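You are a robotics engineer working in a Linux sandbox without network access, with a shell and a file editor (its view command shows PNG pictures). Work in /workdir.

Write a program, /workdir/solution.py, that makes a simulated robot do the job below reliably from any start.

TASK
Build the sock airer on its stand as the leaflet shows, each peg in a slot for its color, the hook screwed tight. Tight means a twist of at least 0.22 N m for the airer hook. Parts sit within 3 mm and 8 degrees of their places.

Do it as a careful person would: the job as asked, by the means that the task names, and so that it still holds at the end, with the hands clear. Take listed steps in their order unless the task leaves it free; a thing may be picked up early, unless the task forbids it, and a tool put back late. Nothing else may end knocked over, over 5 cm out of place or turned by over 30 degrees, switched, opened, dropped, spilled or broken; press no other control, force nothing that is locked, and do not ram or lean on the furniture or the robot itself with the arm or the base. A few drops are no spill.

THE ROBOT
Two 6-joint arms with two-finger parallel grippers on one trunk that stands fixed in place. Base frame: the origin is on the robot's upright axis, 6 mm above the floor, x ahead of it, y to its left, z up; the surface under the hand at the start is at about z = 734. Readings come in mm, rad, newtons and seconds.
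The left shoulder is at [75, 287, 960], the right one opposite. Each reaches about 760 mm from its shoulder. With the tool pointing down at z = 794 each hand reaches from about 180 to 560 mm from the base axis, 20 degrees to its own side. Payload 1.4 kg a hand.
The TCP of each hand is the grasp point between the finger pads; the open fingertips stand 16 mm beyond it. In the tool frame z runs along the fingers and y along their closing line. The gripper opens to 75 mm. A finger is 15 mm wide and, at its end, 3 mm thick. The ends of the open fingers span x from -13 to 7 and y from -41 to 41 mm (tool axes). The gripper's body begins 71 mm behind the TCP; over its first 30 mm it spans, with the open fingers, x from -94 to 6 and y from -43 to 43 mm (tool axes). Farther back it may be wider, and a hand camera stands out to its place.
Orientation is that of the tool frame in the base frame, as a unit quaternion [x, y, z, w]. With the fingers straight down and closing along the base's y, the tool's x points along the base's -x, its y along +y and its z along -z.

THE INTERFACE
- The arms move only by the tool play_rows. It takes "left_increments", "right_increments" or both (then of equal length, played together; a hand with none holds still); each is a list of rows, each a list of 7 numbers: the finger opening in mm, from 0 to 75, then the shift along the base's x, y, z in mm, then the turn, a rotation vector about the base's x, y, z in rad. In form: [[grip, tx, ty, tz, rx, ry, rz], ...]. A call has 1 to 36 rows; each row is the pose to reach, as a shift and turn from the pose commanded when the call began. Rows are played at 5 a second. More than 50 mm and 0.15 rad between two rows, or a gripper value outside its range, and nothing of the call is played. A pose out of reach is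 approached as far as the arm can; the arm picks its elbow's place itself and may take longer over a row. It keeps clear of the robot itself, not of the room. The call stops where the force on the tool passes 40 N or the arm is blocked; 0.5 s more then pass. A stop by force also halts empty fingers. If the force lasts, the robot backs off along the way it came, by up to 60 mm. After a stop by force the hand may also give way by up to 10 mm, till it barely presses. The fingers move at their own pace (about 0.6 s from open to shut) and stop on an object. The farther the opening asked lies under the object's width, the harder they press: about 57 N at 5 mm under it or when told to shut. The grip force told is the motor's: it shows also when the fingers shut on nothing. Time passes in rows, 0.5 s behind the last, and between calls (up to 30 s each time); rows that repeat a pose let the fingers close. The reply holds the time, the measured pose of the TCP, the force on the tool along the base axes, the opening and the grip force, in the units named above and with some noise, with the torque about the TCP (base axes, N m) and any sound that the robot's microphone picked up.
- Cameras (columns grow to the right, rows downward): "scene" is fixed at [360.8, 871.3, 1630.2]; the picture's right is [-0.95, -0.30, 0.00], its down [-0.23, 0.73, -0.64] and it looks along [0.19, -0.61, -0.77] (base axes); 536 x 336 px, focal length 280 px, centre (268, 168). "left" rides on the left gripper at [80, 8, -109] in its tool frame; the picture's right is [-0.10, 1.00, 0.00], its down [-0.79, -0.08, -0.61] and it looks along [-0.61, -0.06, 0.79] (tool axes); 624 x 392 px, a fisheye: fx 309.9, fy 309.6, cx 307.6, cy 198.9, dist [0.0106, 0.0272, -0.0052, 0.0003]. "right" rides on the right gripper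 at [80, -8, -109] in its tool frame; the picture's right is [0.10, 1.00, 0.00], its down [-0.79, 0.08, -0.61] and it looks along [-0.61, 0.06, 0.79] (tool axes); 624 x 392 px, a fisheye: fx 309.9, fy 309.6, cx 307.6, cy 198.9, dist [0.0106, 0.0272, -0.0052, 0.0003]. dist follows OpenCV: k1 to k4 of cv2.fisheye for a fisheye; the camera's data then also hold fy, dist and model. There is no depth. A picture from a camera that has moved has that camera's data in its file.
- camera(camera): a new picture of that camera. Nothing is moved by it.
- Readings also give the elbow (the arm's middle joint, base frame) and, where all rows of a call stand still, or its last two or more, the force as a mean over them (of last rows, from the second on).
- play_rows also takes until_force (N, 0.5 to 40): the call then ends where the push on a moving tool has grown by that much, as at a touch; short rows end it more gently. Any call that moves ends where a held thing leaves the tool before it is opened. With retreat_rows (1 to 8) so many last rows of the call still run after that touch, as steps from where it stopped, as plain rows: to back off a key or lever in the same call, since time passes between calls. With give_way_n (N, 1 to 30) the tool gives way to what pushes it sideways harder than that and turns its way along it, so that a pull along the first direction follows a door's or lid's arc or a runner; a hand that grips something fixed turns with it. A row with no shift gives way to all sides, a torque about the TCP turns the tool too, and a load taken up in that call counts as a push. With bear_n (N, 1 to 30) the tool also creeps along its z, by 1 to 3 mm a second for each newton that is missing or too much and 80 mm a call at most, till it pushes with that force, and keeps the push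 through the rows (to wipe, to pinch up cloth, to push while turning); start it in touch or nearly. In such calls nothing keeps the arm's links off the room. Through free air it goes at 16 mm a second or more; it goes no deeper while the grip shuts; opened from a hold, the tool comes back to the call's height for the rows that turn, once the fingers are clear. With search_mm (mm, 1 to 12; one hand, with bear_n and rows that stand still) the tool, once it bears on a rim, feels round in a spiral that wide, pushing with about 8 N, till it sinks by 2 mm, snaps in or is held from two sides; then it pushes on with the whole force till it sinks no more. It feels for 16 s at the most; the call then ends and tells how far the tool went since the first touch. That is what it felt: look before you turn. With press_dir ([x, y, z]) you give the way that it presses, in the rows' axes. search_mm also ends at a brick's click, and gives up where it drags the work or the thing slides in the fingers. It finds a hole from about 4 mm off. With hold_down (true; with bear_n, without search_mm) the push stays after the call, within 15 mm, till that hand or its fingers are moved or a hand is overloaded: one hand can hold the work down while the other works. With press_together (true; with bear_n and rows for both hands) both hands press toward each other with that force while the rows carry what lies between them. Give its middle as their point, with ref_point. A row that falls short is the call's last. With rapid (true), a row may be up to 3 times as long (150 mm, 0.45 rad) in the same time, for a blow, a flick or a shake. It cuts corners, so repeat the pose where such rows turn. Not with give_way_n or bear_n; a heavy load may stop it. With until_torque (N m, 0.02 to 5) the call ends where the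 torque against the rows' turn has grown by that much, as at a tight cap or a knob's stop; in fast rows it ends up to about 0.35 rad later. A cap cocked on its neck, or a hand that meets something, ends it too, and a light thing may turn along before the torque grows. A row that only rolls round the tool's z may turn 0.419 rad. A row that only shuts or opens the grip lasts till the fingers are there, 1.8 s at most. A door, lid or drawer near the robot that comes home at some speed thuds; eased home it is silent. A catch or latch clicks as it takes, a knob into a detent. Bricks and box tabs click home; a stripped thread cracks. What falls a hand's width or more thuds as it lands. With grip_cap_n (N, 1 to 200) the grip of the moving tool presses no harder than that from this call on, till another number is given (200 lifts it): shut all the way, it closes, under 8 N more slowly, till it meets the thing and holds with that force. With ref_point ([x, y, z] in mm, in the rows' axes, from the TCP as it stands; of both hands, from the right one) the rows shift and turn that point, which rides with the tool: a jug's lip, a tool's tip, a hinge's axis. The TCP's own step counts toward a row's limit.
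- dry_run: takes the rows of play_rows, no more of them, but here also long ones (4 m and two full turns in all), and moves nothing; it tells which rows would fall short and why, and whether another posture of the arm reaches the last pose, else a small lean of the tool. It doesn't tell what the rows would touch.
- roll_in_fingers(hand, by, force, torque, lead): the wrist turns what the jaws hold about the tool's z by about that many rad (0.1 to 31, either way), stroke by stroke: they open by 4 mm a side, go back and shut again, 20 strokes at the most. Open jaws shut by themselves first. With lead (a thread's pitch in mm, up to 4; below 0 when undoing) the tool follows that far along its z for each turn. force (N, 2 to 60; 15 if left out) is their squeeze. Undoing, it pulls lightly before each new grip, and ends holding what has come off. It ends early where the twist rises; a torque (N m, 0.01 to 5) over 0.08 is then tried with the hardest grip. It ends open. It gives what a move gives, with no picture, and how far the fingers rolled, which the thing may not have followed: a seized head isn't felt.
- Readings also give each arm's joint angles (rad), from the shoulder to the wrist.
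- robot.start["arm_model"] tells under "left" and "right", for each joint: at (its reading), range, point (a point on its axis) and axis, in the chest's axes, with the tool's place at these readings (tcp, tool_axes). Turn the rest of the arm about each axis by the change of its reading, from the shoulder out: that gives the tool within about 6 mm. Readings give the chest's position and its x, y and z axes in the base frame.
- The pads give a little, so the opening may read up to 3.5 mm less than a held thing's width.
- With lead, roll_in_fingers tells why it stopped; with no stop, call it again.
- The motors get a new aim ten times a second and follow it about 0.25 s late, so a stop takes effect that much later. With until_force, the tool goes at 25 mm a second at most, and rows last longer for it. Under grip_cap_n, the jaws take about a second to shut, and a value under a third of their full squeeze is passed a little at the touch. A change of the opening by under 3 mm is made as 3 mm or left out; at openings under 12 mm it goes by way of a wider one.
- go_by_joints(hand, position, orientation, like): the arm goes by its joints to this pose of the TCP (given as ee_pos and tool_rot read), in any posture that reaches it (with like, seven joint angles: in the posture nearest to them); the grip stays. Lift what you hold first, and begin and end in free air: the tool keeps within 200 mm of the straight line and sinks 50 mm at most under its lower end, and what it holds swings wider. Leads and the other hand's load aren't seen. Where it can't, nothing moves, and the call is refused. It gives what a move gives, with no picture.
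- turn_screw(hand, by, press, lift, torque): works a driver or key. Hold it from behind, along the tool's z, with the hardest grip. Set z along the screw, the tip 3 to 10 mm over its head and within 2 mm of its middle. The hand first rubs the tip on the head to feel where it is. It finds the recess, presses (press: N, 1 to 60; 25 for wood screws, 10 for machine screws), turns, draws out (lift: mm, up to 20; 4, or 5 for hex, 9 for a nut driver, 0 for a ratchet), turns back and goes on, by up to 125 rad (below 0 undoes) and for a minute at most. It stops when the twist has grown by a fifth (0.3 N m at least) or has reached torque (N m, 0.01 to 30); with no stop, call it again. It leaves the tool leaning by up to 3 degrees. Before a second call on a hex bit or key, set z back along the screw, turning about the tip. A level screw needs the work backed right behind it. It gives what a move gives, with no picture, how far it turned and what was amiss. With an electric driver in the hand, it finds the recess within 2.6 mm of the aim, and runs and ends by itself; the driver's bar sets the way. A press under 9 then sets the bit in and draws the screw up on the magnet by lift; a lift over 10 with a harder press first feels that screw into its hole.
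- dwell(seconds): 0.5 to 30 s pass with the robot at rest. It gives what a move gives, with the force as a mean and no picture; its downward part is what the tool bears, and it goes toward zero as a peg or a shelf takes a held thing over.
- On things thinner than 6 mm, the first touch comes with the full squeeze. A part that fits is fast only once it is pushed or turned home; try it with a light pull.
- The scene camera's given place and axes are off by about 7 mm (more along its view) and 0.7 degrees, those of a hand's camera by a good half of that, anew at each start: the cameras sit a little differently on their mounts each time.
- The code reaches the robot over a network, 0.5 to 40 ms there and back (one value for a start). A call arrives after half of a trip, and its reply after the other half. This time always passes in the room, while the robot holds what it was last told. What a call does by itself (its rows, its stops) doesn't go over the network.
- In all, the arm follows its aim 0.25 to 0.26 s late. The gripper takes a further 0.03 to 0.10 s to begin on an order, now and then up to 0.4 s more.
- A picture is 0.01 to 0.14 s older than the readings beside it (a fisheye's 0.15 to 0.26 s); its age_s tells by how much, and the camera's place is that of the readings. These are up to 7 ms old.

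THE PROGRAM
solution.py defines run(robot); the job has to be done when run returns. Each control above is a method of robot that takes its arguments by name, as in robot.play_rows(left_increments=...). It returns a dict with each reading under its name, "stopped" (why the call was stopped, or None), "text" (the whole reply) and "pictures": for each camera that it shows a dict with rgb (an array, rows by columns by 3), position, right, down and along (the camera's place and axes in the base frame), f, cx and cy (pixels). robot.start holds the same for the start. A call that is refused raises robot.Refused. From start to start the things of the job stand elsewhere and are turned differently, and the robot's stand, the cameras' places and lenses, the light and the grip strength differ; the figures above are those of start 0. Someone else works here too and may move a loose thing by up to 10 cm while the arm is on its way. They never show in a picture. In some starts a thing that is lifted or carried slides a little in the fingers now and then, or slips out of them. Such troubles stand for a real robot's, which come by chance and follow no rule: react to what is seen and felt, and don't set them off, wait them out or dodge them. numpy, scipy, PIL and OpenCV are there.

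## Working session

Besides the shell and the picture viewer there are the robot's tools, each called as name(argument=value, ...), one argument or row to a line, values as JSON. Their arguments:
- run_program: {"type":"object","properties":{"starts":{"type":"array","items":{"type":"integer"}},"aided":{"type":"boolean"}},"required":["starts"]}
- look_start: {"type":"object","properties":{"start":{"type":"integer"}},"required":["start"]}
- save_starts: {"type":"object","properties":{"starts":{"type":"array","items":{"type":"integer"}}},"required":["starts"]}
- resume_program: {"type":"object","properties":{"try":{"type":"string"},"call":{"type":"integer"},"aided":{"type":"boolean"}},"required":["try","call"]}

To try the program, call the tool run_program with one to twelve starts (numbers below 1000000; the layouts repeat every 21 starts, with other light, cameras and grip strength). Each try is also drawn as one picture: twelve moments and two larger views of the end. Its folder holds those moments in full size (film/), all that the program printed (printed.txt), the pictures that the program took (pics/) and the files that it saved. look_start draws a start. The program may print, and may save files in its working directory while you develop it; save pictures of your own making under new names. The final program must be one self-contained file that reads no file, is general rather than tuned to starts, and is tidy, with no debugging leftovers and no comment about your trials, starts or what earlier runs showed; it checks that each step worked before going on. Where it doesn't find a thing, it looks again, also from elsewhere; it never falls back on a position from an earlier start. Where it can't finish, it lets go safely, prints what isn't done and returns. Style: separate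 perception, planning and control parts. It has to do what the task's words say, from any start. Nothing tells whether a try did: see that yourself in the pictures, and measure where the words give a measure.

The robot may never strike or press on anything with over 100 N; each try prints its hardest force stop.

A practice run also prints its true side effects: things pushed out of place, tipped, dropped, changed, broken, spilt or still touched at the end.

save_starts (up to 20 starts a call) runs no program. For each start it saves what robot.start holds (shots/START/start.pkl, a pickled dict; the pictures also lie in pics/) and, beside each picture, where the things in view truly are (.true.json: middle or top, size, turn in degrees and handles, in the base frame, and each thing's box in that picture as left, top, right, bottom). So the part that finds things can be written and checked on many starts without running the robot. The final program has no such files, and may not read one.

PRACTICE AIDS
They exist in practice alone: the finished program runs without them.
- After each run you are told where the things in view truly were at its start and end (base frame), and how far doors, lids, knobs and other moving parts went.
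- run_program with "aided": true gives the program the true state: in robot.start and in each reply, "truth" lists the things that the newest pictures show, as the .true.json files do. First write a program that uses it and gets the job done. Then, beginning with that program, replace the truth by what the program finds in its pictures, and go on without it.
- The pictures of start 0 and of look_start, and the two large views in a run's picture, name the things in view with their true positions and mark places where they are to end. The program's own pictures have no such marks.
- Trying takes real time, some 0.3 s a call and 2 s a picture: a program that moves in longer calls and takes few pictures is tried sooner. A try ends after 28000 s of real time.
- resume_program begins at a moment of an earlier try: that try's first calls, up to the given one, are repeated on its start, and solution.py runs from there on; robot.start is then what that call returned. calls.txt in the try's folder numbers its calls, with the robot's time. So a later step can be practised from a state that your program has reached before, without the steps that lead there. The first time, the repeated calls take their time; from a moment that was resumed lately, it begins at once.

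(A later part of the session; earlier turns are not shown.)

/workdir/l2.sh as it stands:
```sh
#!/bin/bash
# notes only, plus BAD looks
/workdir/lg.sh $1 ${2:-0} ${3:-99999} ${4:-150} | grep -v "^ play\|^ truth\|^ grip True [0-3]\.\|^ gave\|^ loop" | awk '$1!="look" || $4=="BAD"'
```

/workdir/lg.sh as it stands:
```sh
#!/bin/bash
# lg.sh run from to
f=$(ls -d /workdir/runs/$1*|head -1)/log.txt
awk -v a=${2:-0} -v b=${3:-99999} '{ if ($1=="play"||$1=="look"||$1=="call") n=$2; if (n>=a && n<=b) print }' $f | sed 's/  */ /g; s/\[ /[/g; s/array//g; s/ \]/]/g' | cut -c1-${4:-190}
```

```bash
cd /workdir && sed -n '/^class Push/,$p' src/h_grasps.py; ./lg.sh 057_start1013 100 140 140 | grep -E "play (11[0-9]|13[3-9])|call" | cut -c1-120; python3 jm.py 4 400 057_start1013:$(ls runs/057_start1013/dbg | grep jpg | awk -F. '$1>95 && $1<128 {printf "%d ", $1}')
```

```text
class Push:
    """A fingertip's way over the table from where it meets a part, and the part's pose after it."""
    contact: np.ndarray
    way: np.ndarray
    place: np.ndarray
    in_loop: bool = False
    touch: tuple = None  # the arm and the tool's first pose


def pushes(filling, place, floor, room_at, step=5):
    """The pushes that there is room for, with places in the table's plane as complex numbers. Pushed off its middle, a part turns."""
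    points = apply(place, filling) @ (1, 1j, 0)
    middle = points.mean()
    points = points - middle
    gyration, needed, rows = np.abs(points).mean() ** 2, np.minimum(room_at(middle + points[::5]) - 3, 12), []
    for normal in np.exp(0.5j * np.angle((points ** 2).mean())) * 1j ** np.arange(4):
        depth, half = (points / -normal).real.max(), (points / normal).imag.max()
        for offset, slant in grid(half * np.linspace(-0.85, 0.85, 7) if half > 25 else [0], (0, -0.4, 0.4) if depth < 20 else [0]).T:
            rows.append((normal, normal * np.exp(1j * slant), middle + 1j * normal * offset, depth / math.cos(slant), half))
    normal, way, start, depth, half = np.array(rows).T
    centre, turn, free = middle, 0.0, True
    for length in range(step, max(PUSH_LENGTHS) + 1, step):
        facing = normal * np.exp(1j * turn)
        lever, move = ((start + length * way - centre) / facing).imag, step * way / facing
        ahead = move.real * gyration / (gyration + lever ** 2)
        centre, turn = centre + facing * (ahead + 1j * np.clip(move.imag, -ahead / 2, ahead / 2)), turn - ahead * lever / gyration
        free &= (np.abs(lever) < half.real) & (room_at(centre[:, None] + np.outer(np.exp(1j * turn), points[::5])) > needed).all(1)
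        for k in np.flatnonzero(free) if length in PUSH_LENGTHS else ():
            contact, shift, before, after = (np.array([z.real, z.imag, 0])
                                             for z in (start[k] - depth[k] * way[k], length * way[k], middle, centre[k]))
            yield Push(contact + Z * floor, shift, flat_pose(after, turn[k]) @ shifted(place, -before))


def tows(place, scale, floor, room_at):
    """The ways in which a fingertip in the lying hook's loop can draw it along. The knob trails behind."""
    loop, knob = (apply(place, Z * scale * height) * (1, 1, 0) + Z * floor for height in (LOOP_HEIGHT, KNOB_TOP / 2))
    for way in np.vstack([ring(length, 0) for length in PUSH_LENGTHS]):
        rooms = room_at(np.linspace([loop, knob], [loop + way, knob + way], 8) @ (1, 1j, 0))
        if (rooms > np.minimum(rooms[0] - 3, 30)).all():
            turn = np.angle((loop + way - knob) @ (1, 1j, 0) / ((loop - knob) @ (1, 1j, 0)))
            yield Push(loop, way, flat_pose(loop + way, turn) @ shifted(place, -loop), in_loop=True)


def push_routes(arms, space, solid, room_at, moves, most=130):
    """(cost, pose, first push) for places that a part can be pushed to in so many moves, the most promising first."""
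    def distance(point):
        return min(norm((point - arm.foot)[:2]) for arm in arms)

    def drawback(route):
        points = apply(route[1], filling[::10])
        return route[0] + abs(distance(points.mean(0)) - HANDY_REACH) / 20 - np.minimum(room_at(points @ (1, 1j, 0)), 80).mean() / 10

    def touch_for(push):
        if push.in_loop:
            return plan_touch(arms, space, [push.contact], push.way)
        starts = [push.contact + Z * up - back * unit(push.way) for up in heights for back in (9, 17, 28)]
        return plan_touch(arms, space, starts, push.way, Space(-np.inf, [solid], fixtures=()))

    shape, place, scale = solid
    filling, routes, frontier, seen = scale * shape.filling(), [], [(0.0, place, None)], set()
    has_loop = shape is HOOK and place[2, 2] < UPRIGHT
    heights = scale * np.array((8, 14, 19) if has_loop else (5,) if shape is HOOK else (0,))
    for _ in range(moves):
        fresh = []
        for cost, start, first in frontier:
            for push in (*(tows(start, scale, space.floor, room_at) if has_loop else ()), *pushes(filling, start, space.floor, room_at)):
                cell = tuple((difference(push.place, place) / (25, 25, 1, 1, 1, 0.3)).round())
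                if cell in seen or distance(push.contact) > FINGER_REACH:
                    continue
                push.touch = first.touch if first else touch_for(push)
                if push.touch:
                    seen.add(cell)
                    effort = 0.8 * (not push.in_loop) + norm(push.way) / 150 + (0 if first else space.risk(push.touch[1]))
                    fresh.append((cost + effort, push.place, first or push))
        frontier = sorted(fresh, key=drawback)[:most]
        routes += frontier
    return sorted(routes, key=drawback)
 play 110 1 1.1s tool [664.4 -136.8 755.6] f [2. 0.1 -2.] tw 0.04/-0.04 F [-4.6 -2. 2.5] gap 0.0 
 play 111 1 1.0s tool [664.7 -138.8 754.5] f [1.7 0.2 -1.9] tw -0.04/0.04 F [-0.6 0.5 0.9] gap 0.0 
 play 112 1 1.1s tool [665.5 -139. 754.] f [2.5 0.3 -2.4] tw -0.03/0.03 F [-3.8 -0.9 1.2] gap 0.0 
 play 113 1 1.1s tool [665.4 -139. 753.9] f [2.7 0.4 -2.6] tw 0.00/-0.00 F [-1.3 0. 0.8] gap 0.0 
 play 114 8 2.5s tool [693.3 -119.7 753.5] f [6.1 1.9 -7.1] tw -0.04/0.04 F [-6.1 -3.1 5.6] gap 0.0 
 play 115 5 1.9s tool [690. -112.7 773.2] f [0.2 0.3 -0.2] tw -0.01/0.01 F [0.4 0.5 0.2] gap 0.0 
 play 116 11 5.1s tool [689.9 -187.4 855.1] f [1.2 0. -0.9] tw 0.00/-0.00 F [-6.7 -0.2 -0.3] gap 74.5 
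 play 118 29 7.2s tool [629.1 -160.3 861.2] f [-0.8 -0.4 1.3] tw -0.01/0.01 F [3.2 0. 0.4] gap 74.5 
 play 133 1 1.0s tool [694.9 -124.4 752.] f [1. 0.2 -1.3] tw 0.04/-0.04 F [-0.9 -0.9 2.7] gap 0.0 
 play 134 1 1.1s tool [694.9 -124.7 752.] f [1.1 0.3 -1.5] tw -0.05/0.05 F [1.4 -0.4 0.6] gap 0.0 
 play 135 1 1.0s tool [694.6 -124.2 751.3] f [1.4 0.6 -2.] tw -0.02/0.02 F [-3.8 -0.9 3.1] gap 0.0 
 play 136 1 1.1s tool [694.9 -124.1 751.5] f [1.8 0.7 -2.2] tw -0.06/0.06 F [-3.8 -0.9 4.] gap 0.0 
 call 137 play_rows stopped in row 5 (right hand): the force on the tool passed its limit at 40 N (the readings are from
 play 138 4 1.6s tool [712. -121.9 790.8] f [-4.3 -1.5 2.2] tw 0.03/-0.03 F [6. 0.4 -1.9] gap 0.0 
```

View /workdir/v/m.png

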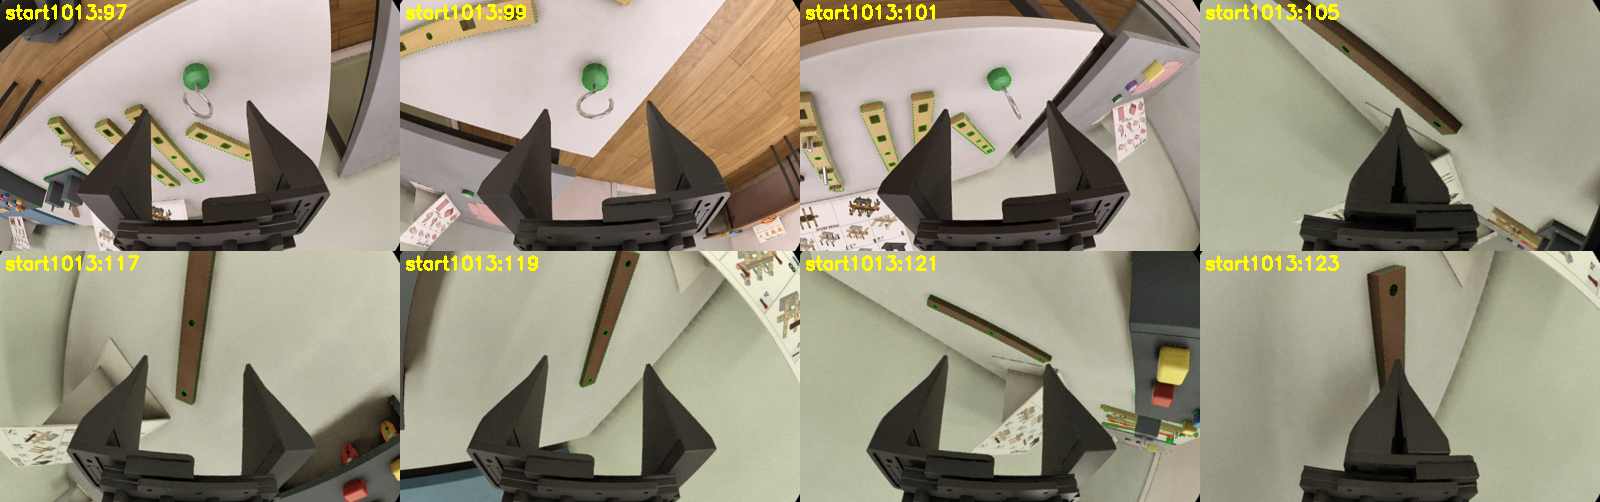

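```bash
cd /workdir && echo 1018; ./l2.sh 057_start1018 190 330 200 | grep -E "push|route|again|PRINT|trace|laid|seat" | head -14; echo 1012; ./l2.sh 057_start1012 68 833 150 | grep -E "^push|^route" | awk '{print substr($0,1,150)}' | sed -n '1,14p'; echo 1022; ./lg.sh 057_start1022 197 204 170 | grep -E "play|route|push|look" | cut -c1-170; echo 1019; ./lg.sh 057_start1019 113 118 170 | grep -E "play|route|push|look" | cut -c1-170
```

```text
1018
PRINT 194 Trying again: the spine slipped out of the fingers
route spine 0.8 [('left', '8', 'w26', ([1.6, 0. , 18.2]), ([486.2, 182. , 809.4]), 0.0)]
PRINT 220 Trying again: the spine slipped out of the fingers
trace 873 [546.3 451.3 750.9] 1398 [('0.76', ([523.1, 450.7, 756.3]), ([-0. , -1. , -0.3])), ('0.76', ([523. , 450.8, 756.1]), ([-0. , -1. , -0.3])), ('0.75', ([528.1, 449.9, 756.6]), ([0. , 0.9, -0.4
route spine inf []
route spine inf []
push [537.3 470.9 739.1] [-34.7 -60.8 0.] False left
again False
trace 1068 [502.4 384.8 756.1] 1161 [('0.71', ([496.7, 375.4, 753.1]), ([0. , 1. , 0.1])), ('0.71', ([496.6, 375.4, 753.1]), ([0. , 1. , 0.1])), ('0.70', ([496.9, 375.4, 753.]), ([0. , 1. , 0.1])), ('
route spine inf []
route spine inf []
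push [438.6 389.8 739.1] [16.5 -30.9 0.] False left
again False
trace 1018 [506.2 340.2 756.6] 1150 [('0.68', ([509.4, 331.2, 754.1]), ([-0. , 1. , 0.1])), ('0.68', ([509.3, 331.2, 754.2]), ([-0. , 1. , 0.1])), ('0.68', ([509.7, 331.3, 754.3]), ([0. , 1. , 0.1])),
1012
route hook 10.9 [('left', '90', 'w22', ([-6.5, 19.7, 11.2]), ([286.9, 420.4, 756.1]), 0.5113726353112188), ('left', '56', 'w32', ([-4.7, 11.1, 16.6]),
route hook 4.7 [('left', '55', 'w32', ([3.9, -11. , 16.8]), ([428.2, 166.2, 866.5]), 0.8)]
route cross bar inf []
route cross bar inf []
push [201.5 560.5 738.1] [34.8 3.5 0.] False left
route cross bar inf []
route cross bar inf []
push [303.3 547.3 738.1] [-17.9 30.1 0.] False left
route cross bar inf []
route cross bar inf []
push [214.5 602.7 738.1] [35. -1.2 0.] False left
route cross bar inf []
route cross bar inf []
push [544.4 587.7 738.1] [-35. 1.7 0.] False left
1022
 play 197 1 1.1s tool [746.3 -151.8 771.9] f [1.9 0.7 -1.4] tw -0.03/0.03 F [0. -0.7 1.2] gap 0.0 
 play 198 1 1.0s tool [746.3 -151.8 772.] f [1.9 0.7 -1.4] tw 0.00/-0.00 F [-0.4 0.1 0.7] gap 0.0 
 play 199 8 2.5s tool [693.3 -152.7 773.8] f [-2.7 -0.5 1.7] tw 0.03/-0.03 F [3.1 -0.2 0.2] gap 0.0 
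 play 200 4 2.0s tool [698.4 -151.5 789.3] f [-3.2 -1. 2.1] tw 0.23/-0.23 F [0.2 -0.4 -4.5] gap 0.0 
 call 201 play_rows stopped in row 5 (right hand): the force on the tool passed its limit at 56 N (the readings are from after the stop); the commanded pose is now the me
 play 202 3 1.5s tool [684.9 -140.8 789.8] f [-9.8 -3.4 8.8] tw 0.52/-0.52 F [15.2 2.6 -19.] gap 74.5 
route hook inf []
push [691.5 -98.8 745.6] [17.5 -30.3 0.] True right
 call 204 play_rows stopped in row 4 (right hand): the force on the tool passed its limit at 52 N (the readings are from after the stop); the commanded pose is now the me
1019
 look 113 r 0.82 
 play 114 2 5.9s tool [271.4 -433.7 774.9] f [-1.7 -0.1 3.6] tw 0.00/-0.00 F [0.2 -0.7 0.9] gap 20.4 
 play 115 1 1.1s tool [270.9 -433. 770.] f [-2. -0.7 5.2] tw 0.00/-0.00 F [0.4 0.7 1.2] gap 20.4 
 play 116 1 1.0s tool [273.3 -435.7 768.2] f [-2.3 -0.5 5.3] tw -0.02/0.02 F [0.2 -0.2 0.6] gap 20.4 
 call 117 play_rows stopped in row 3 (right hand): the force on the tool passed its limit at 43 N (the readings are from after the stop); the commanded pose is now the me
 play 118 4 1.7s tool [270.7 -425.6 798.9] f [0.3 -1.3 0.6] tw -0.05/0.05 F [1.4 0.5 -2.3] gap 20.7 
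route hook 10.2 [('right', '90', 'w21', ([16.2, -10.9, 10.4]), ([278.9, -421.7, 752.5]), np.float32(0.09019604)), ('right', '55', 'w27', ([5.9, -12.2, 16.7]), ([479.4, 33
```

```bash
cd /workdir && ls && wc -l src/*.py && free -m
```

```text
__pycache__
ba.pkl
ba.py
chk.py
dbg.py
dev.py
drops.py
dry.sh
dry2.sh
dry3.sh
e.py
e1.py
ed.py
exp.py
geo.py
harness.py
held.pkl
jc.py
jm.py
kinfit.py
kinfit2.py
kinfit3.py
l2.sh
lay.py
lg.sh
lib0.py
lint.py
loops.pkl
meas.py
mk.py
mont.py
ns.py
off.py
pics
pm.py
prides.pkl
prides2.pkl
runs
sfm.py
shots
sol_dev1.py
sol_exp.py
sol_full.py
sol_peg1.py
sol_v055.py
solution.py
src
src_034
src_037
src_040
src_042
src_043
src_044
src_045
src_046
src_049
src_050
src_054
src_056
src_v1
start0
t1.py
t10.py
t100.py
t101.py
t102.py
t103.py
t104.py
t105.py
t11.py
t12.py
t13.py
t14.py
t15.py
t16.py
t17.py
t18.py
t19.py
t2.py
t20.py
t21.py
t22.py
t23.py
t24.py
t25.py
t26.py
t27.py
t28.py
t29.py
t3.out
t3.py
t30.py
t31.py
t32.py
t33.py
t4.py
t40.py
t41.py
t42.py
t43.py
t44.py
t45.py
t46.py
t47.py
t48.py
t49.py
t5.py
t50.py
t51.py
t52.py
t53.py
t54.py
t55.py
t56.py
t57.py
t58.py
t59.py
t6.py
t60.py
t61.py
t62.py
t63.py
t64.py
t7.py
t70.py
t71.py
t72.py
t73.py
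t74.py
t75.py
t76.py
t77.py
t78.py
t79.py
t8.py
t80.py
t81.py
t82.py
t83.py
t84.py
t85.py
t86.py
t87.py
t88.py
t89.py
t9.py
t90.py
t91.py
t92.py
t93.py
t94.py
t95.py
t96.py
t97.py
t98.py
t99.py
v
w0.pkl
   100 src/a_geometry.py
   180 src/b_shapes.py
   217 src/c_arm.py
   186 src/d_pictures.py
   326 src/e_world.py
   339 src/f_detect.py
   137 src/g_space.py
   323 src/h_grasps.py
   252 src/j_control.py
   410 src/k_scout.py
   350 src/l_worker.py
   401 src/m_builder.py
  3221 total
               total        used        free      shared  buff/cache   available
Mem:            3984         380        3584          13         287        3604
Swap:              0           0           0
```

```bash
cd /workdir && cat src/m_builder.py
```

```text
# =============================================================================
# The porter: gets a part to where it is wanted, whatever happens on the way.
# =============================================================================

THREAD_LEAD_IN, PERCH = 3.0, 55.0
SQUARE_TOLERANCE, STAND_PLAY = 1.0 * DEG, 0.7 * DEG
TRUNK_DOUBT = 4.0
TIME_ALLOWED = 4500.0


class Porter(Worker):
    def ghosts(self):
        """The airer's frame as it will stand."""
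        world = self.world
        spine = world.placed(self.stand, SPINE_SEAT)
        parts = [(SPINE, np.eye(4)), (COVER, COVER_SEAT)] + [(BAR, seat) for seat in BAR_SEATS]
        return [(shape, spine @ world.sized(seat), world.scale) for shape, seat in parts]

    def under_airer(self, shape, place):
        points = apply(place, shape_balls(shape, self.world.scale)[:, :3])
        points[:, 2] = self.world.table + POST_TOP + SPINE_HEIGHT
        return Space(0, self.ghosts(), fixtures=()).box_distances(points).min() < 30

    def room_around(self, body, solids=()):
        """For each cell of the table, how far it is from the rim, from other bodies and from the hull of these solids."""
        world, top, free = self.world, self.top, self.table_top.copy()
        for other in world.bodies:
            if other is not body and (other.parent is None or other in self.pegs):
                free &= ~top.footprint(*world.solid(other))
        if solids:
            free &= ~top.region(np.vstack([apply(t, shape_balls(shape, scale)[:, :3]) for shape, t, scale in solids]))
        return cv2.distanceTransform(free.astype(np.uint8), cv2.DIST_L2, 5) * top.CELL

    # ----- stations

    def source(self, body):
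        place = self.world.pose_of(body)
        upright = place[2, 2] > UPRIGHT
        depth = PEG_REACH * self.world.scale if upright and body in self.pegs else np.clip(body.local[2, 3] - 20, 0, 35)
        return Station(body.parent, body.local, place, depth, play=HOOK_PLAY if upright and body is self.hook else JAW_PLAY, body=body)

    def seats(self, parent, local, depth, yaws=(0, math.pi)):
        turned = [local @ flat_pose((0, 0, 0), yaw) for yaw in yaws]
        return [Station(parent, one, self.world.placed(parent, one), depth * self.world.scale, rest=one) for one in turned]

    def cover_seats(self, parent, spine):
        """A cover that can't be put on at one go is laid on the bars beside its seat, where it can be taken anew in any way."""
        seats = self.seats(parent, spine @ COVER_SEAT, STUD_TOP - COVER_SEAT[2, 3])
        for offset in (-PERCH, PERCH) if self.cover.parent is not self.spine else ():
            seats += [replace(seat, cost=REGRASP_COST + 3) for seat in self.seats(parent, spine @ shifted(COVER_SEAT, Y * offset), 0)]
        return seats

    def slot_seats(self, parent, slot):
        """A peg may be let go before it is right down; it stays there and can be pressed home."""
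        seats = self.seats(parent, slot, PEG_REACH)
        for seat, height in itertools.product(seats[:], (8, 16, 25, 34)):
            local = shifted(seat.rest, Z * height)
            seats.append(Station(parent, local, self.world.placed(parent, local), seat.depth - height, 2 + height / 30, rest=seat.rest))
        return seats

    def spare_slots(self):
        """Only the rack's: a peg that is pulled out of the airer lifts that off its stand."""
        return [seat for slot, _ in RACK_SLOTS if not self.peg_in(self.rack, pose(slot)) for seat in self.seats(self.rack, pose(slot), PEG_REACH)]

    def stud_seats(self, parent, spine):
        """The hook is started on the stud with as long a turn as can be."""
        seats = []
        for turn in (175, 135, 100, 70):
            for seat in self.seats(parent, spine @ pose(Z * (STUD_TOP - THREAD_LEAD_IN)), THREAD_LEAD_IN, np.arange(0, 360, 15) * DEG):
                seat.turn, seat.cost, seat.play = turn * DEG, (175 - turn) / 50, HOOK_PLAY
                seats.append(seat)
        return seats

    def stops(self, body, attitudes, count=200):
        """Free places on the table, away from where the airer stands."""
        world = self.world
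        attitudes = [resting(body.shape, world.scale, r, np.zeros(2)) for r in attitudes]
        found = free_places(self.top, self.room_around(body, self.ghosts()), shape_balls(body.shape, world.scale), attitudes, self.hands, count)
        play = HOOK_PLAY if body is self.hook and attitudes[0][2, 2] > UPRIGHT else JAW_PLAY
        return [Station(None, local, world.placed(None, local), play=play,
                        cost=0.03 * max(0, 45 - left) + norm((local - world.pose_of(body))[:2, 3]) / 800) for local, left in found]

    def standing_stops(self, up):
        """Places where the lying hook can be stood up; it may be let go leaning a little."""
        stops = self.stops(self.hook, [rot(unit(np.cross(up, Z)) * lean * DEG) for lean in (0, -8, 8, -15, 15)], 600)
        for stop in stops:
            stop.cost += 15 * (1 - stop.local[2, 2])
            stop.righted = self.world.placed(None, settled(HOOK, self.world.scale, stop.local))
        return stops

    # ----- routes

    def plan(self, sources, goals, aside=False):
        """The legs that take one of the sources' bodies to a goal. With `aside`, the last leg has to wait until the frame stands."""
        world, body, arms = self.world, sources[0].body, list(self.hands)
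        holder = self.hands.get(body.parent)
        attitude = (holder.taken_from if holder else sources[0].place)[:3, :3]
        upright = attitude[2, 2] > UPRIGHT
        grasps = Grasps.of(pinches_of(body.shape, world.scale, attitude[2]) + ([holder.grasp] if holder else []),
                           [] if upright else pinches_of(body.shape, world.scale, Z))
        without = [body] if all(source.body is body for source in sources) else []
        space, later = self.space(without), self.space(without, self.ghosts()) if aside else None
        waiting = [replace(source, cost=source.cost + 3 * OVERHANG_COST * self.under_airer(body.shape, source.place))
                   for source in sources if not holder] if aside else sources
        cost, legs = plan_route(arms, grasps, later or space, waiting, goals)
        if cost > REGRASP_COST + 1 and not (holder and legs):
            stops = self.spare_slots() if body in self.pegs else []
            if body is self.hook and not upright:
                stops += self.standing_stops(attitude[2])
            if not (body in self.pegs and upright):
                stops += self.stops(body, [settled(body.shape, world.scale, pose(r=attitude))[:3, :3]])
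            cost, legs = min((cost, legs), plan_route(arms, grasps, space, sources, goals, stops, later), key=lambda route: route[0])
            if not legs and isinstance(body.parent, Body):
                cost, legs = plan_route(arms, grasps, space, sources, goals, stops, reserve=0.5)
        note('route', body.name, '%.1f' % cost, [(leg.arm.side, '%.0f' % np.degrees(np.arccos(-leg.grasp[2, 2])), 'w%.0f' % leg.width, leg.grasp[:3, 3], leg.goal.place[:3, 3], leg.goal.cost) for leg in legs])
        return legs

    def slide(self, body, goals, aside):
        """Pushes a part that no hand can take toward a place where one can. The hook rolls as it likes, and is just brought nearer."""
        source, room, moves = self.source(body), self.room_around(body), 1 if body is self.hook else 4
        routes = push_routes(list(self.hands), self.space([body]), self.world.solid(body), lambda points: room[self.top.cells(points)], moves)
        if not routes:
            if self.look_again(body):
                raise Stuck(f'no hand gets at the {body.name}')
            return
        options = [replace(source, place=place, cost=cost, push=push) for cost, place, push in routes]
        legs = self.plan(options, goals, aside) if moves > 1 else []
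        push = (legs[0].source if legs else options[0]).push
        note('push', push.contact, push.way, push.in_loop, push.touch[0].side)
        self.shove(body, push)

    def advance(self, bodies, goals, aside=False):
        """Moves one of the bodies one leg toward a goal. Returns it if it has got there or, with `aside`, can wait where it is."""
        astray = [body for body in bodies if not self.knows(body) or isinstance(body.parent, Arm) or body.local[2, 2] < 0.99]
        bodies = sorted(astray, key=self.knows)[-1:] or bodies
        self.find(bodies[0])
        goals = goals()
        legs = self.plan([self.source(body) for body in bodies], goals, aside)
        if not legs:
            if isinstance(bodies[0].parent, Arm):
                self.set_down(self.hands[bodies[0].parent])
            elif bodies[0].parent:
                raise Stuck(f'no hand gets the {bodies[0].name} to its place')
            else:
                self.slide(bodies[0], goals, aside)
            return None
        if aside and len(legs) == 1:
            return bodies[0]
        if not legs[0].source.parent and self.space().risk(legs[0].source.place @ legs[0].grasp) > 2:
            with contextlib.suppress(Stuck):
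                return self.slide(legs[0].source.body, goals, aside)
        hand, body, goal = self.hands[legs[0].arm], legs[0].source.body, legs[0].goal
        if not hand.held:
            hand.taken_from = legs[0].source.place
            with self.attempt_at(legs[0].source.place @ legs[0].grasp):
                self.take(hand, legs[0])
            if not plan_route([hand.arm], Grasps.of([hand.grasp]), self.space(), [self.source(body)], [goal])[1]:
                goal = next((leg.goal for leg in self.plan([self.source(body)], goals, aside)), goal)
        self.deliver(hand, goal)
        return body if goal in goals else None

    def deliver(self, hand, goal):
        with self.attempt_at(goal.place @ hand.hold):
            self.put(hand, goal)
            self.let_go(hand, goal)

    @contextlib.contextmanager
    def attempt_at(self, tool):
        try:
            yield
        except Trouble:
            self.mishaps.append(tool)
            raise

    def set_down(self, hand):
        """Lays what a hand holds on the table, as it comes."""
        body = hand.held
        attitudes = [rot(Y * pitch * DEG) @ DOWN @ body.local[:3, :3] for pitch in range(-50, 21, 10)]
        stops = self.stops(body, attitudes, 400)
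        for stop in stops:
            stop.cost += apply(stop.local, body.shape.bounds.mean((0, 1)))[2] / 10
        legs = plan_route([hand.arm], Grasps.of([hand.grasp]), self.space(), [self.source(body)], stops)[1]
        if not legs:
            raise Stuck(f'there is no room to put the {body.name} down')
        self.deliver(hand, legs[0].goal)

    def insist(self, step, tries=12):
        """Repeats a step until it returns something."""
        reason = 'it takes too many moves'
        for attempt in range(tries):
            if attempt > 1 and max(hand.reply['time_s'] for hand in self.hands.values()) > TIME_ALLOWED:
                raise OutOfTime(f'time is up and {reason}')
            try:
                result = step()
                if result:
                    return result
            except (Trouble, self.robot.Refused) as trouble:
                reason = trouble
                print(f'Trying again: {trouble}')
                self.back_off()
        raise Stuck(reason)

    def back_off(self):
        for hand in set(self.hands.values()) - self.parked:
            if self.space().clearance(hand.tool, self.balls(hand, as_it_is=True)) < 20:
                with contextlib.suppress(Trouble, self.robot.Refused):
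                    hand.rise(HOVER + 8)


# =============================================================================
# The builder: the leaflet's steps.
# =============================================================================

class Builder(Porter):
    def check_site(self):
        self.insist(lambda: self.survey() or True, 3)
        trunk = Space(-np.inf, [], fixtures=[(pose(SLAB[0]), SLAB[1])])
        for shape, place, scale in self.ghosts():
            if trunk.box_distances(apply(place, scale * shape.filling(3000))).min() < -TRUNK_DOUBT:
                raise Stuck("the stand is so near that the robot's trunk is in the airer's way")

    def clear_site(self):
        """Moves the loose parts to where they can be taken from once the frame stands over the table."""
        def bar_seats():
            return [one for seat in BAR_SEATS for one in self.seats(self.stand, SPINE_SEAT @ seat, STUD_TOP - seat[2, 3])]

        waiting = [(self.hook, lambda: self.stud_seats(self.stand, SPINE_SEAT)), *((bar, bar_seats) for bar in self.bars),
                   (self.cover, lambda: self.cover_seats(self.stand, SPINE_SEAT))]
        for body, goals in 2 * waiting:
            with contextlib.suppress(Stuck):
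                self.insist(lambda: self.advance([body], goals, aside=True), 7)
            self.empty_hands()

    def fit_spine(self):
        self.insist(lambda: self.advance([self.spine], lambda: self.seats(self.stand, SPINE_SEAT, POST_PIN_TOP - POST_TOP)))

    def fit_bars(self):
        bars = list(self.bars)
        for seat, top in zip(BAR_SEATS, (STUD_TOP, SIDE_PIN_TOP, SIDE_PIN_TOP)):
            bars.remove(self.insist(lambda: self.advance(bars, lambda: self.seats(self.spine, seat, top - SPINE_HEIGHT))))

    def fit_cover(self):
        cover = self.cover
        self.insist(lambda: self.advance([cover], lambda: self.cover_seats(self.spine, np.eye(4))) and abs(cover.local[1, 3]) < PERCH / 2)

    @contextlib.contextmanager
    def at_hook(self):
        """Gives the hand, the grasp and the run of yaws for turning the hook; afterwards looks how it sits."""
        world = self.world
        plan = plan_strokes(list(self.hands), self.space([self.hook]), world.placed(self.spine, HOOK_SEAT)[:3, 3] + 2 * Z, world.scale)
        if not plan:
            raise Stuck('no hand can turn the hook')
        note('strokes', plan[0].side, np.degrees(np.arccos(-plan[1][2, 2])), np.degrees(plan[3:]))
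        hand, self.hook_is_threaded, self.hook_is_tight = self.hands[plan[0]], True, False
        try:
            yield hand, *plan[1:]
        finally:
            hand.rise(HOVER + 8)
            self.look_round_hook()

    def screw_hook(self):
        hook = self.hook
        self.find(hook)
        if hook.parent is not self.spine:
            if not self.advance([hook], lambda: self.stud_seats(self.spine, np.eye(4))):
                return False
            self.look_round_hook()
        with self.at_hook() as plan:
            tight = any(self.stroke(*plan) for _ in range(25))
        self.hook_is_tight = tight and hook.local[2, 3] - HOOK_SEAT[2, 3] < SEAT_TOLERANCE
        return self.hook_is_tight

    def fit_hook(self):
        self.insist(lambda: self.hook_is_tight or self.screw_hook())

    def turn_loop_aside(self, pegs, seats):
        """Unscrews the hook a little if that lets the fingers straddle its loop on the way to a slot. Tells whether it did."""
        hook, local = self.hook, self.hook.local
        angle = (math.pi / 2 - yaw_of(local)) % math.pi
        if abs(wrap(angle, math.pi)) < 8 * DEG or not all(map(self.knows, [hook, *pegs])):
            return False
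        hook.local = local @ flat_pose((0, 0, 0), angle)
        legs = self.plan([self.source(peg) for peg in pegs], seats)
        hook.local = local
        if legs:
            with self.at_hook() as plan:
                self.stroke_back(angle, *plan)
        return bool(legs)

    def fill_slot(self, parent, slot, pegs, last_resort):
        """Does the next thing that it takes to get one of the pegs right down into a slot. Returns the peg once it is."""
        for peg in pegs:
            self.find(peg)
        peg = self.peg_in(parent, slot)
        if not peg or self.pride(peg) > PEG_REACH - LOOSE_LENGTH:
            try:
                self.advance([peg] if peg else pegs, lambda: self.slot_seats(parent, slot))
            except Stuck:
                if not (last_resort and self.turn_loop_aside(pegs[:1], self.slot_seats(parent, slot))):
                    raise
        elif not self.is_home(peg):
            self.press_home(peg)
        else:
            return peg
        return None

    def fit_pegs(self, colour):
        """Fills the slots of one colour from the back to the front. In a second round, the rack has room to pass a peg from hand to hand."""
        def order(entry):
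            x, y, _ = (inv(self.bench()) @ self.world.placed(*entry[:2]))[:3, 3]
            return 0.2 * abs(x) - y

        slots = [entry[:2] for entry in sorted(self.slots(), key=order) if entry[2] == colour]
        spare = [peg for peg in self.pegs if peg.shape is PEGS[colour]]
        for last_resort, slot in itertools.product((False, True), slots):
            spare = [peg for peg in spare if not any(self.peg_in(*one) is peg for one in slots)]
            pegs = [self.peg_in(*slot)] if self.peg_in(*slot) else spare
            try:
                if pegs:
                    self.insist(lambda: self.fill_slot(*slot, pegs, last_resort), 16)
            except Stuck as reason:
                print(f'Leaving a slot for later: {reason}')
                self.empty_hands()
                spare = [peg for peg in spare if self.knows(peg) and peg.parent is self.rack]
        self.fit_hook()

    def open_slots(self):
        """Looks the airer over, and counts the slots without a peg of their colour right down."""
        world = self.world
        self.shake_frame()
        views = [view for x in (-80, 80) for view in self.look_around(apply(self.bench(), (x, 0, POST_TOP + STUD_TOP)), 3)]
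        for peg in self.pegs:
            if self.knows(peg) and peg.parent and peg.root is self.stand:
                parent, slot = peg.parent, self.slot_of(peg)
                world.lose(peg)
                self.find_in_slot(peg, parent, slot, views)
                note('inspected', self.knows(peg), peg.local[:3, 3])
        pegs = [(self.peg_in(parent, slot), colour) for parent, slot, colour in self.slots() if colour]
        return sum(not peg or peg.shape is not PEGS[colour] or not self.is_home(peg) for peg, colour in pegs)

    def make_good(self):
        for attempt in range(3):
            count = self.open_slots()
            if not count:
                return
            for colour in PEGS if attempt < 2 else ():
                self.fit_pegs(colour)
        raise Stuck(f'{count} of the slots lack their peg')

    def square_bar(self, bar):
        """Turns a bar to the middle of its play in the notch, if the pegs have left it askew. Tells whether it is there."""
        world, askew = self.world, wrap(yaw_of(bar.local) - math.pi / 2, math.pi)
        note('askew %.2f' % (askew / DEG))
        if abs(askew) < SQUARE_TOLERANCE:
            return True
        square = bar.local @ flat_pose((0, 0, 0), -askew - STAND_PLAY * np.sign(askew))
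        station = Station(self.spine, square, world.placed(self.spine, square), play=2 * JAW_PLAY, body=bar)
        grasps = Grasps.of([one for one in pinches_of(BAR, world.scale, Z) if abs(one[0][0, 3]) > 0.8 * OUTER_SLOT * world.scale])
        legs = plan_route(list(self.hands), grasps, self.space([bar]), [station], [station])[1]
        if not legs or not self.knows(bar):
            raise Stuck('no hand gets at it')
        with self.attempt_at(station.place @ legs[0].grasp):
            self.guide(legs[0])
        return False

    def square_bars(self):
        for bar in self.bars:
            with contextlib.suppress(Stuck, OutOfTime):
                self.insist(lambda: self.square_bar(bar), 3)

    def empty_hands(self):
        for hand in self.hands.values():
            self.insist(lambda: not hand.held or self.set_down(hand), 4)

    def withdraw(self):
        self.empty_hands()
        for hand in self.hands.values():
            self.insist(lambda: self.park(hand) or True, 3)

    def steps(self):
        return [('looking round', self.check_site), ('clearing the site', self.clear_site), ('the spine on the stand', self.fit_spine),
                ('the cross bars', self.fit_bars), ('the cover strip', self.fit_cover), ('the hook screwed tight', self.fit_hook),
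                ('the yellow pegs', lambda: self.fit_pegs(YELLOW)), ('the blue pegs', lambda: self.fit_pegs(BLUE)),
                ('the red pegs', lambda: self.fit_pegs(RED)), ('every peg seen in its slot', self.make_good),
                ('the cross bars set square', self.square_bars)]


def run(robot):
    builder = Builder(robot)
    steps = builder.steps()
    try:
        while steps:
            steps[0][1]()
            print(f'Done: {steps.pop(0)[0]}')
    except Exception as reason:  # whatever it is, the hands still have to let go and clear
        note(__import__('traceback').format_exc())
        print(f'Not done, as {reason}: ' + ', '.join(name for name, _ in steps))
    try:
        builder.withdraw()
    except (Stuck, OutOfTime) as reason:
        print(f'The hands are not clear, as {reason}')
```

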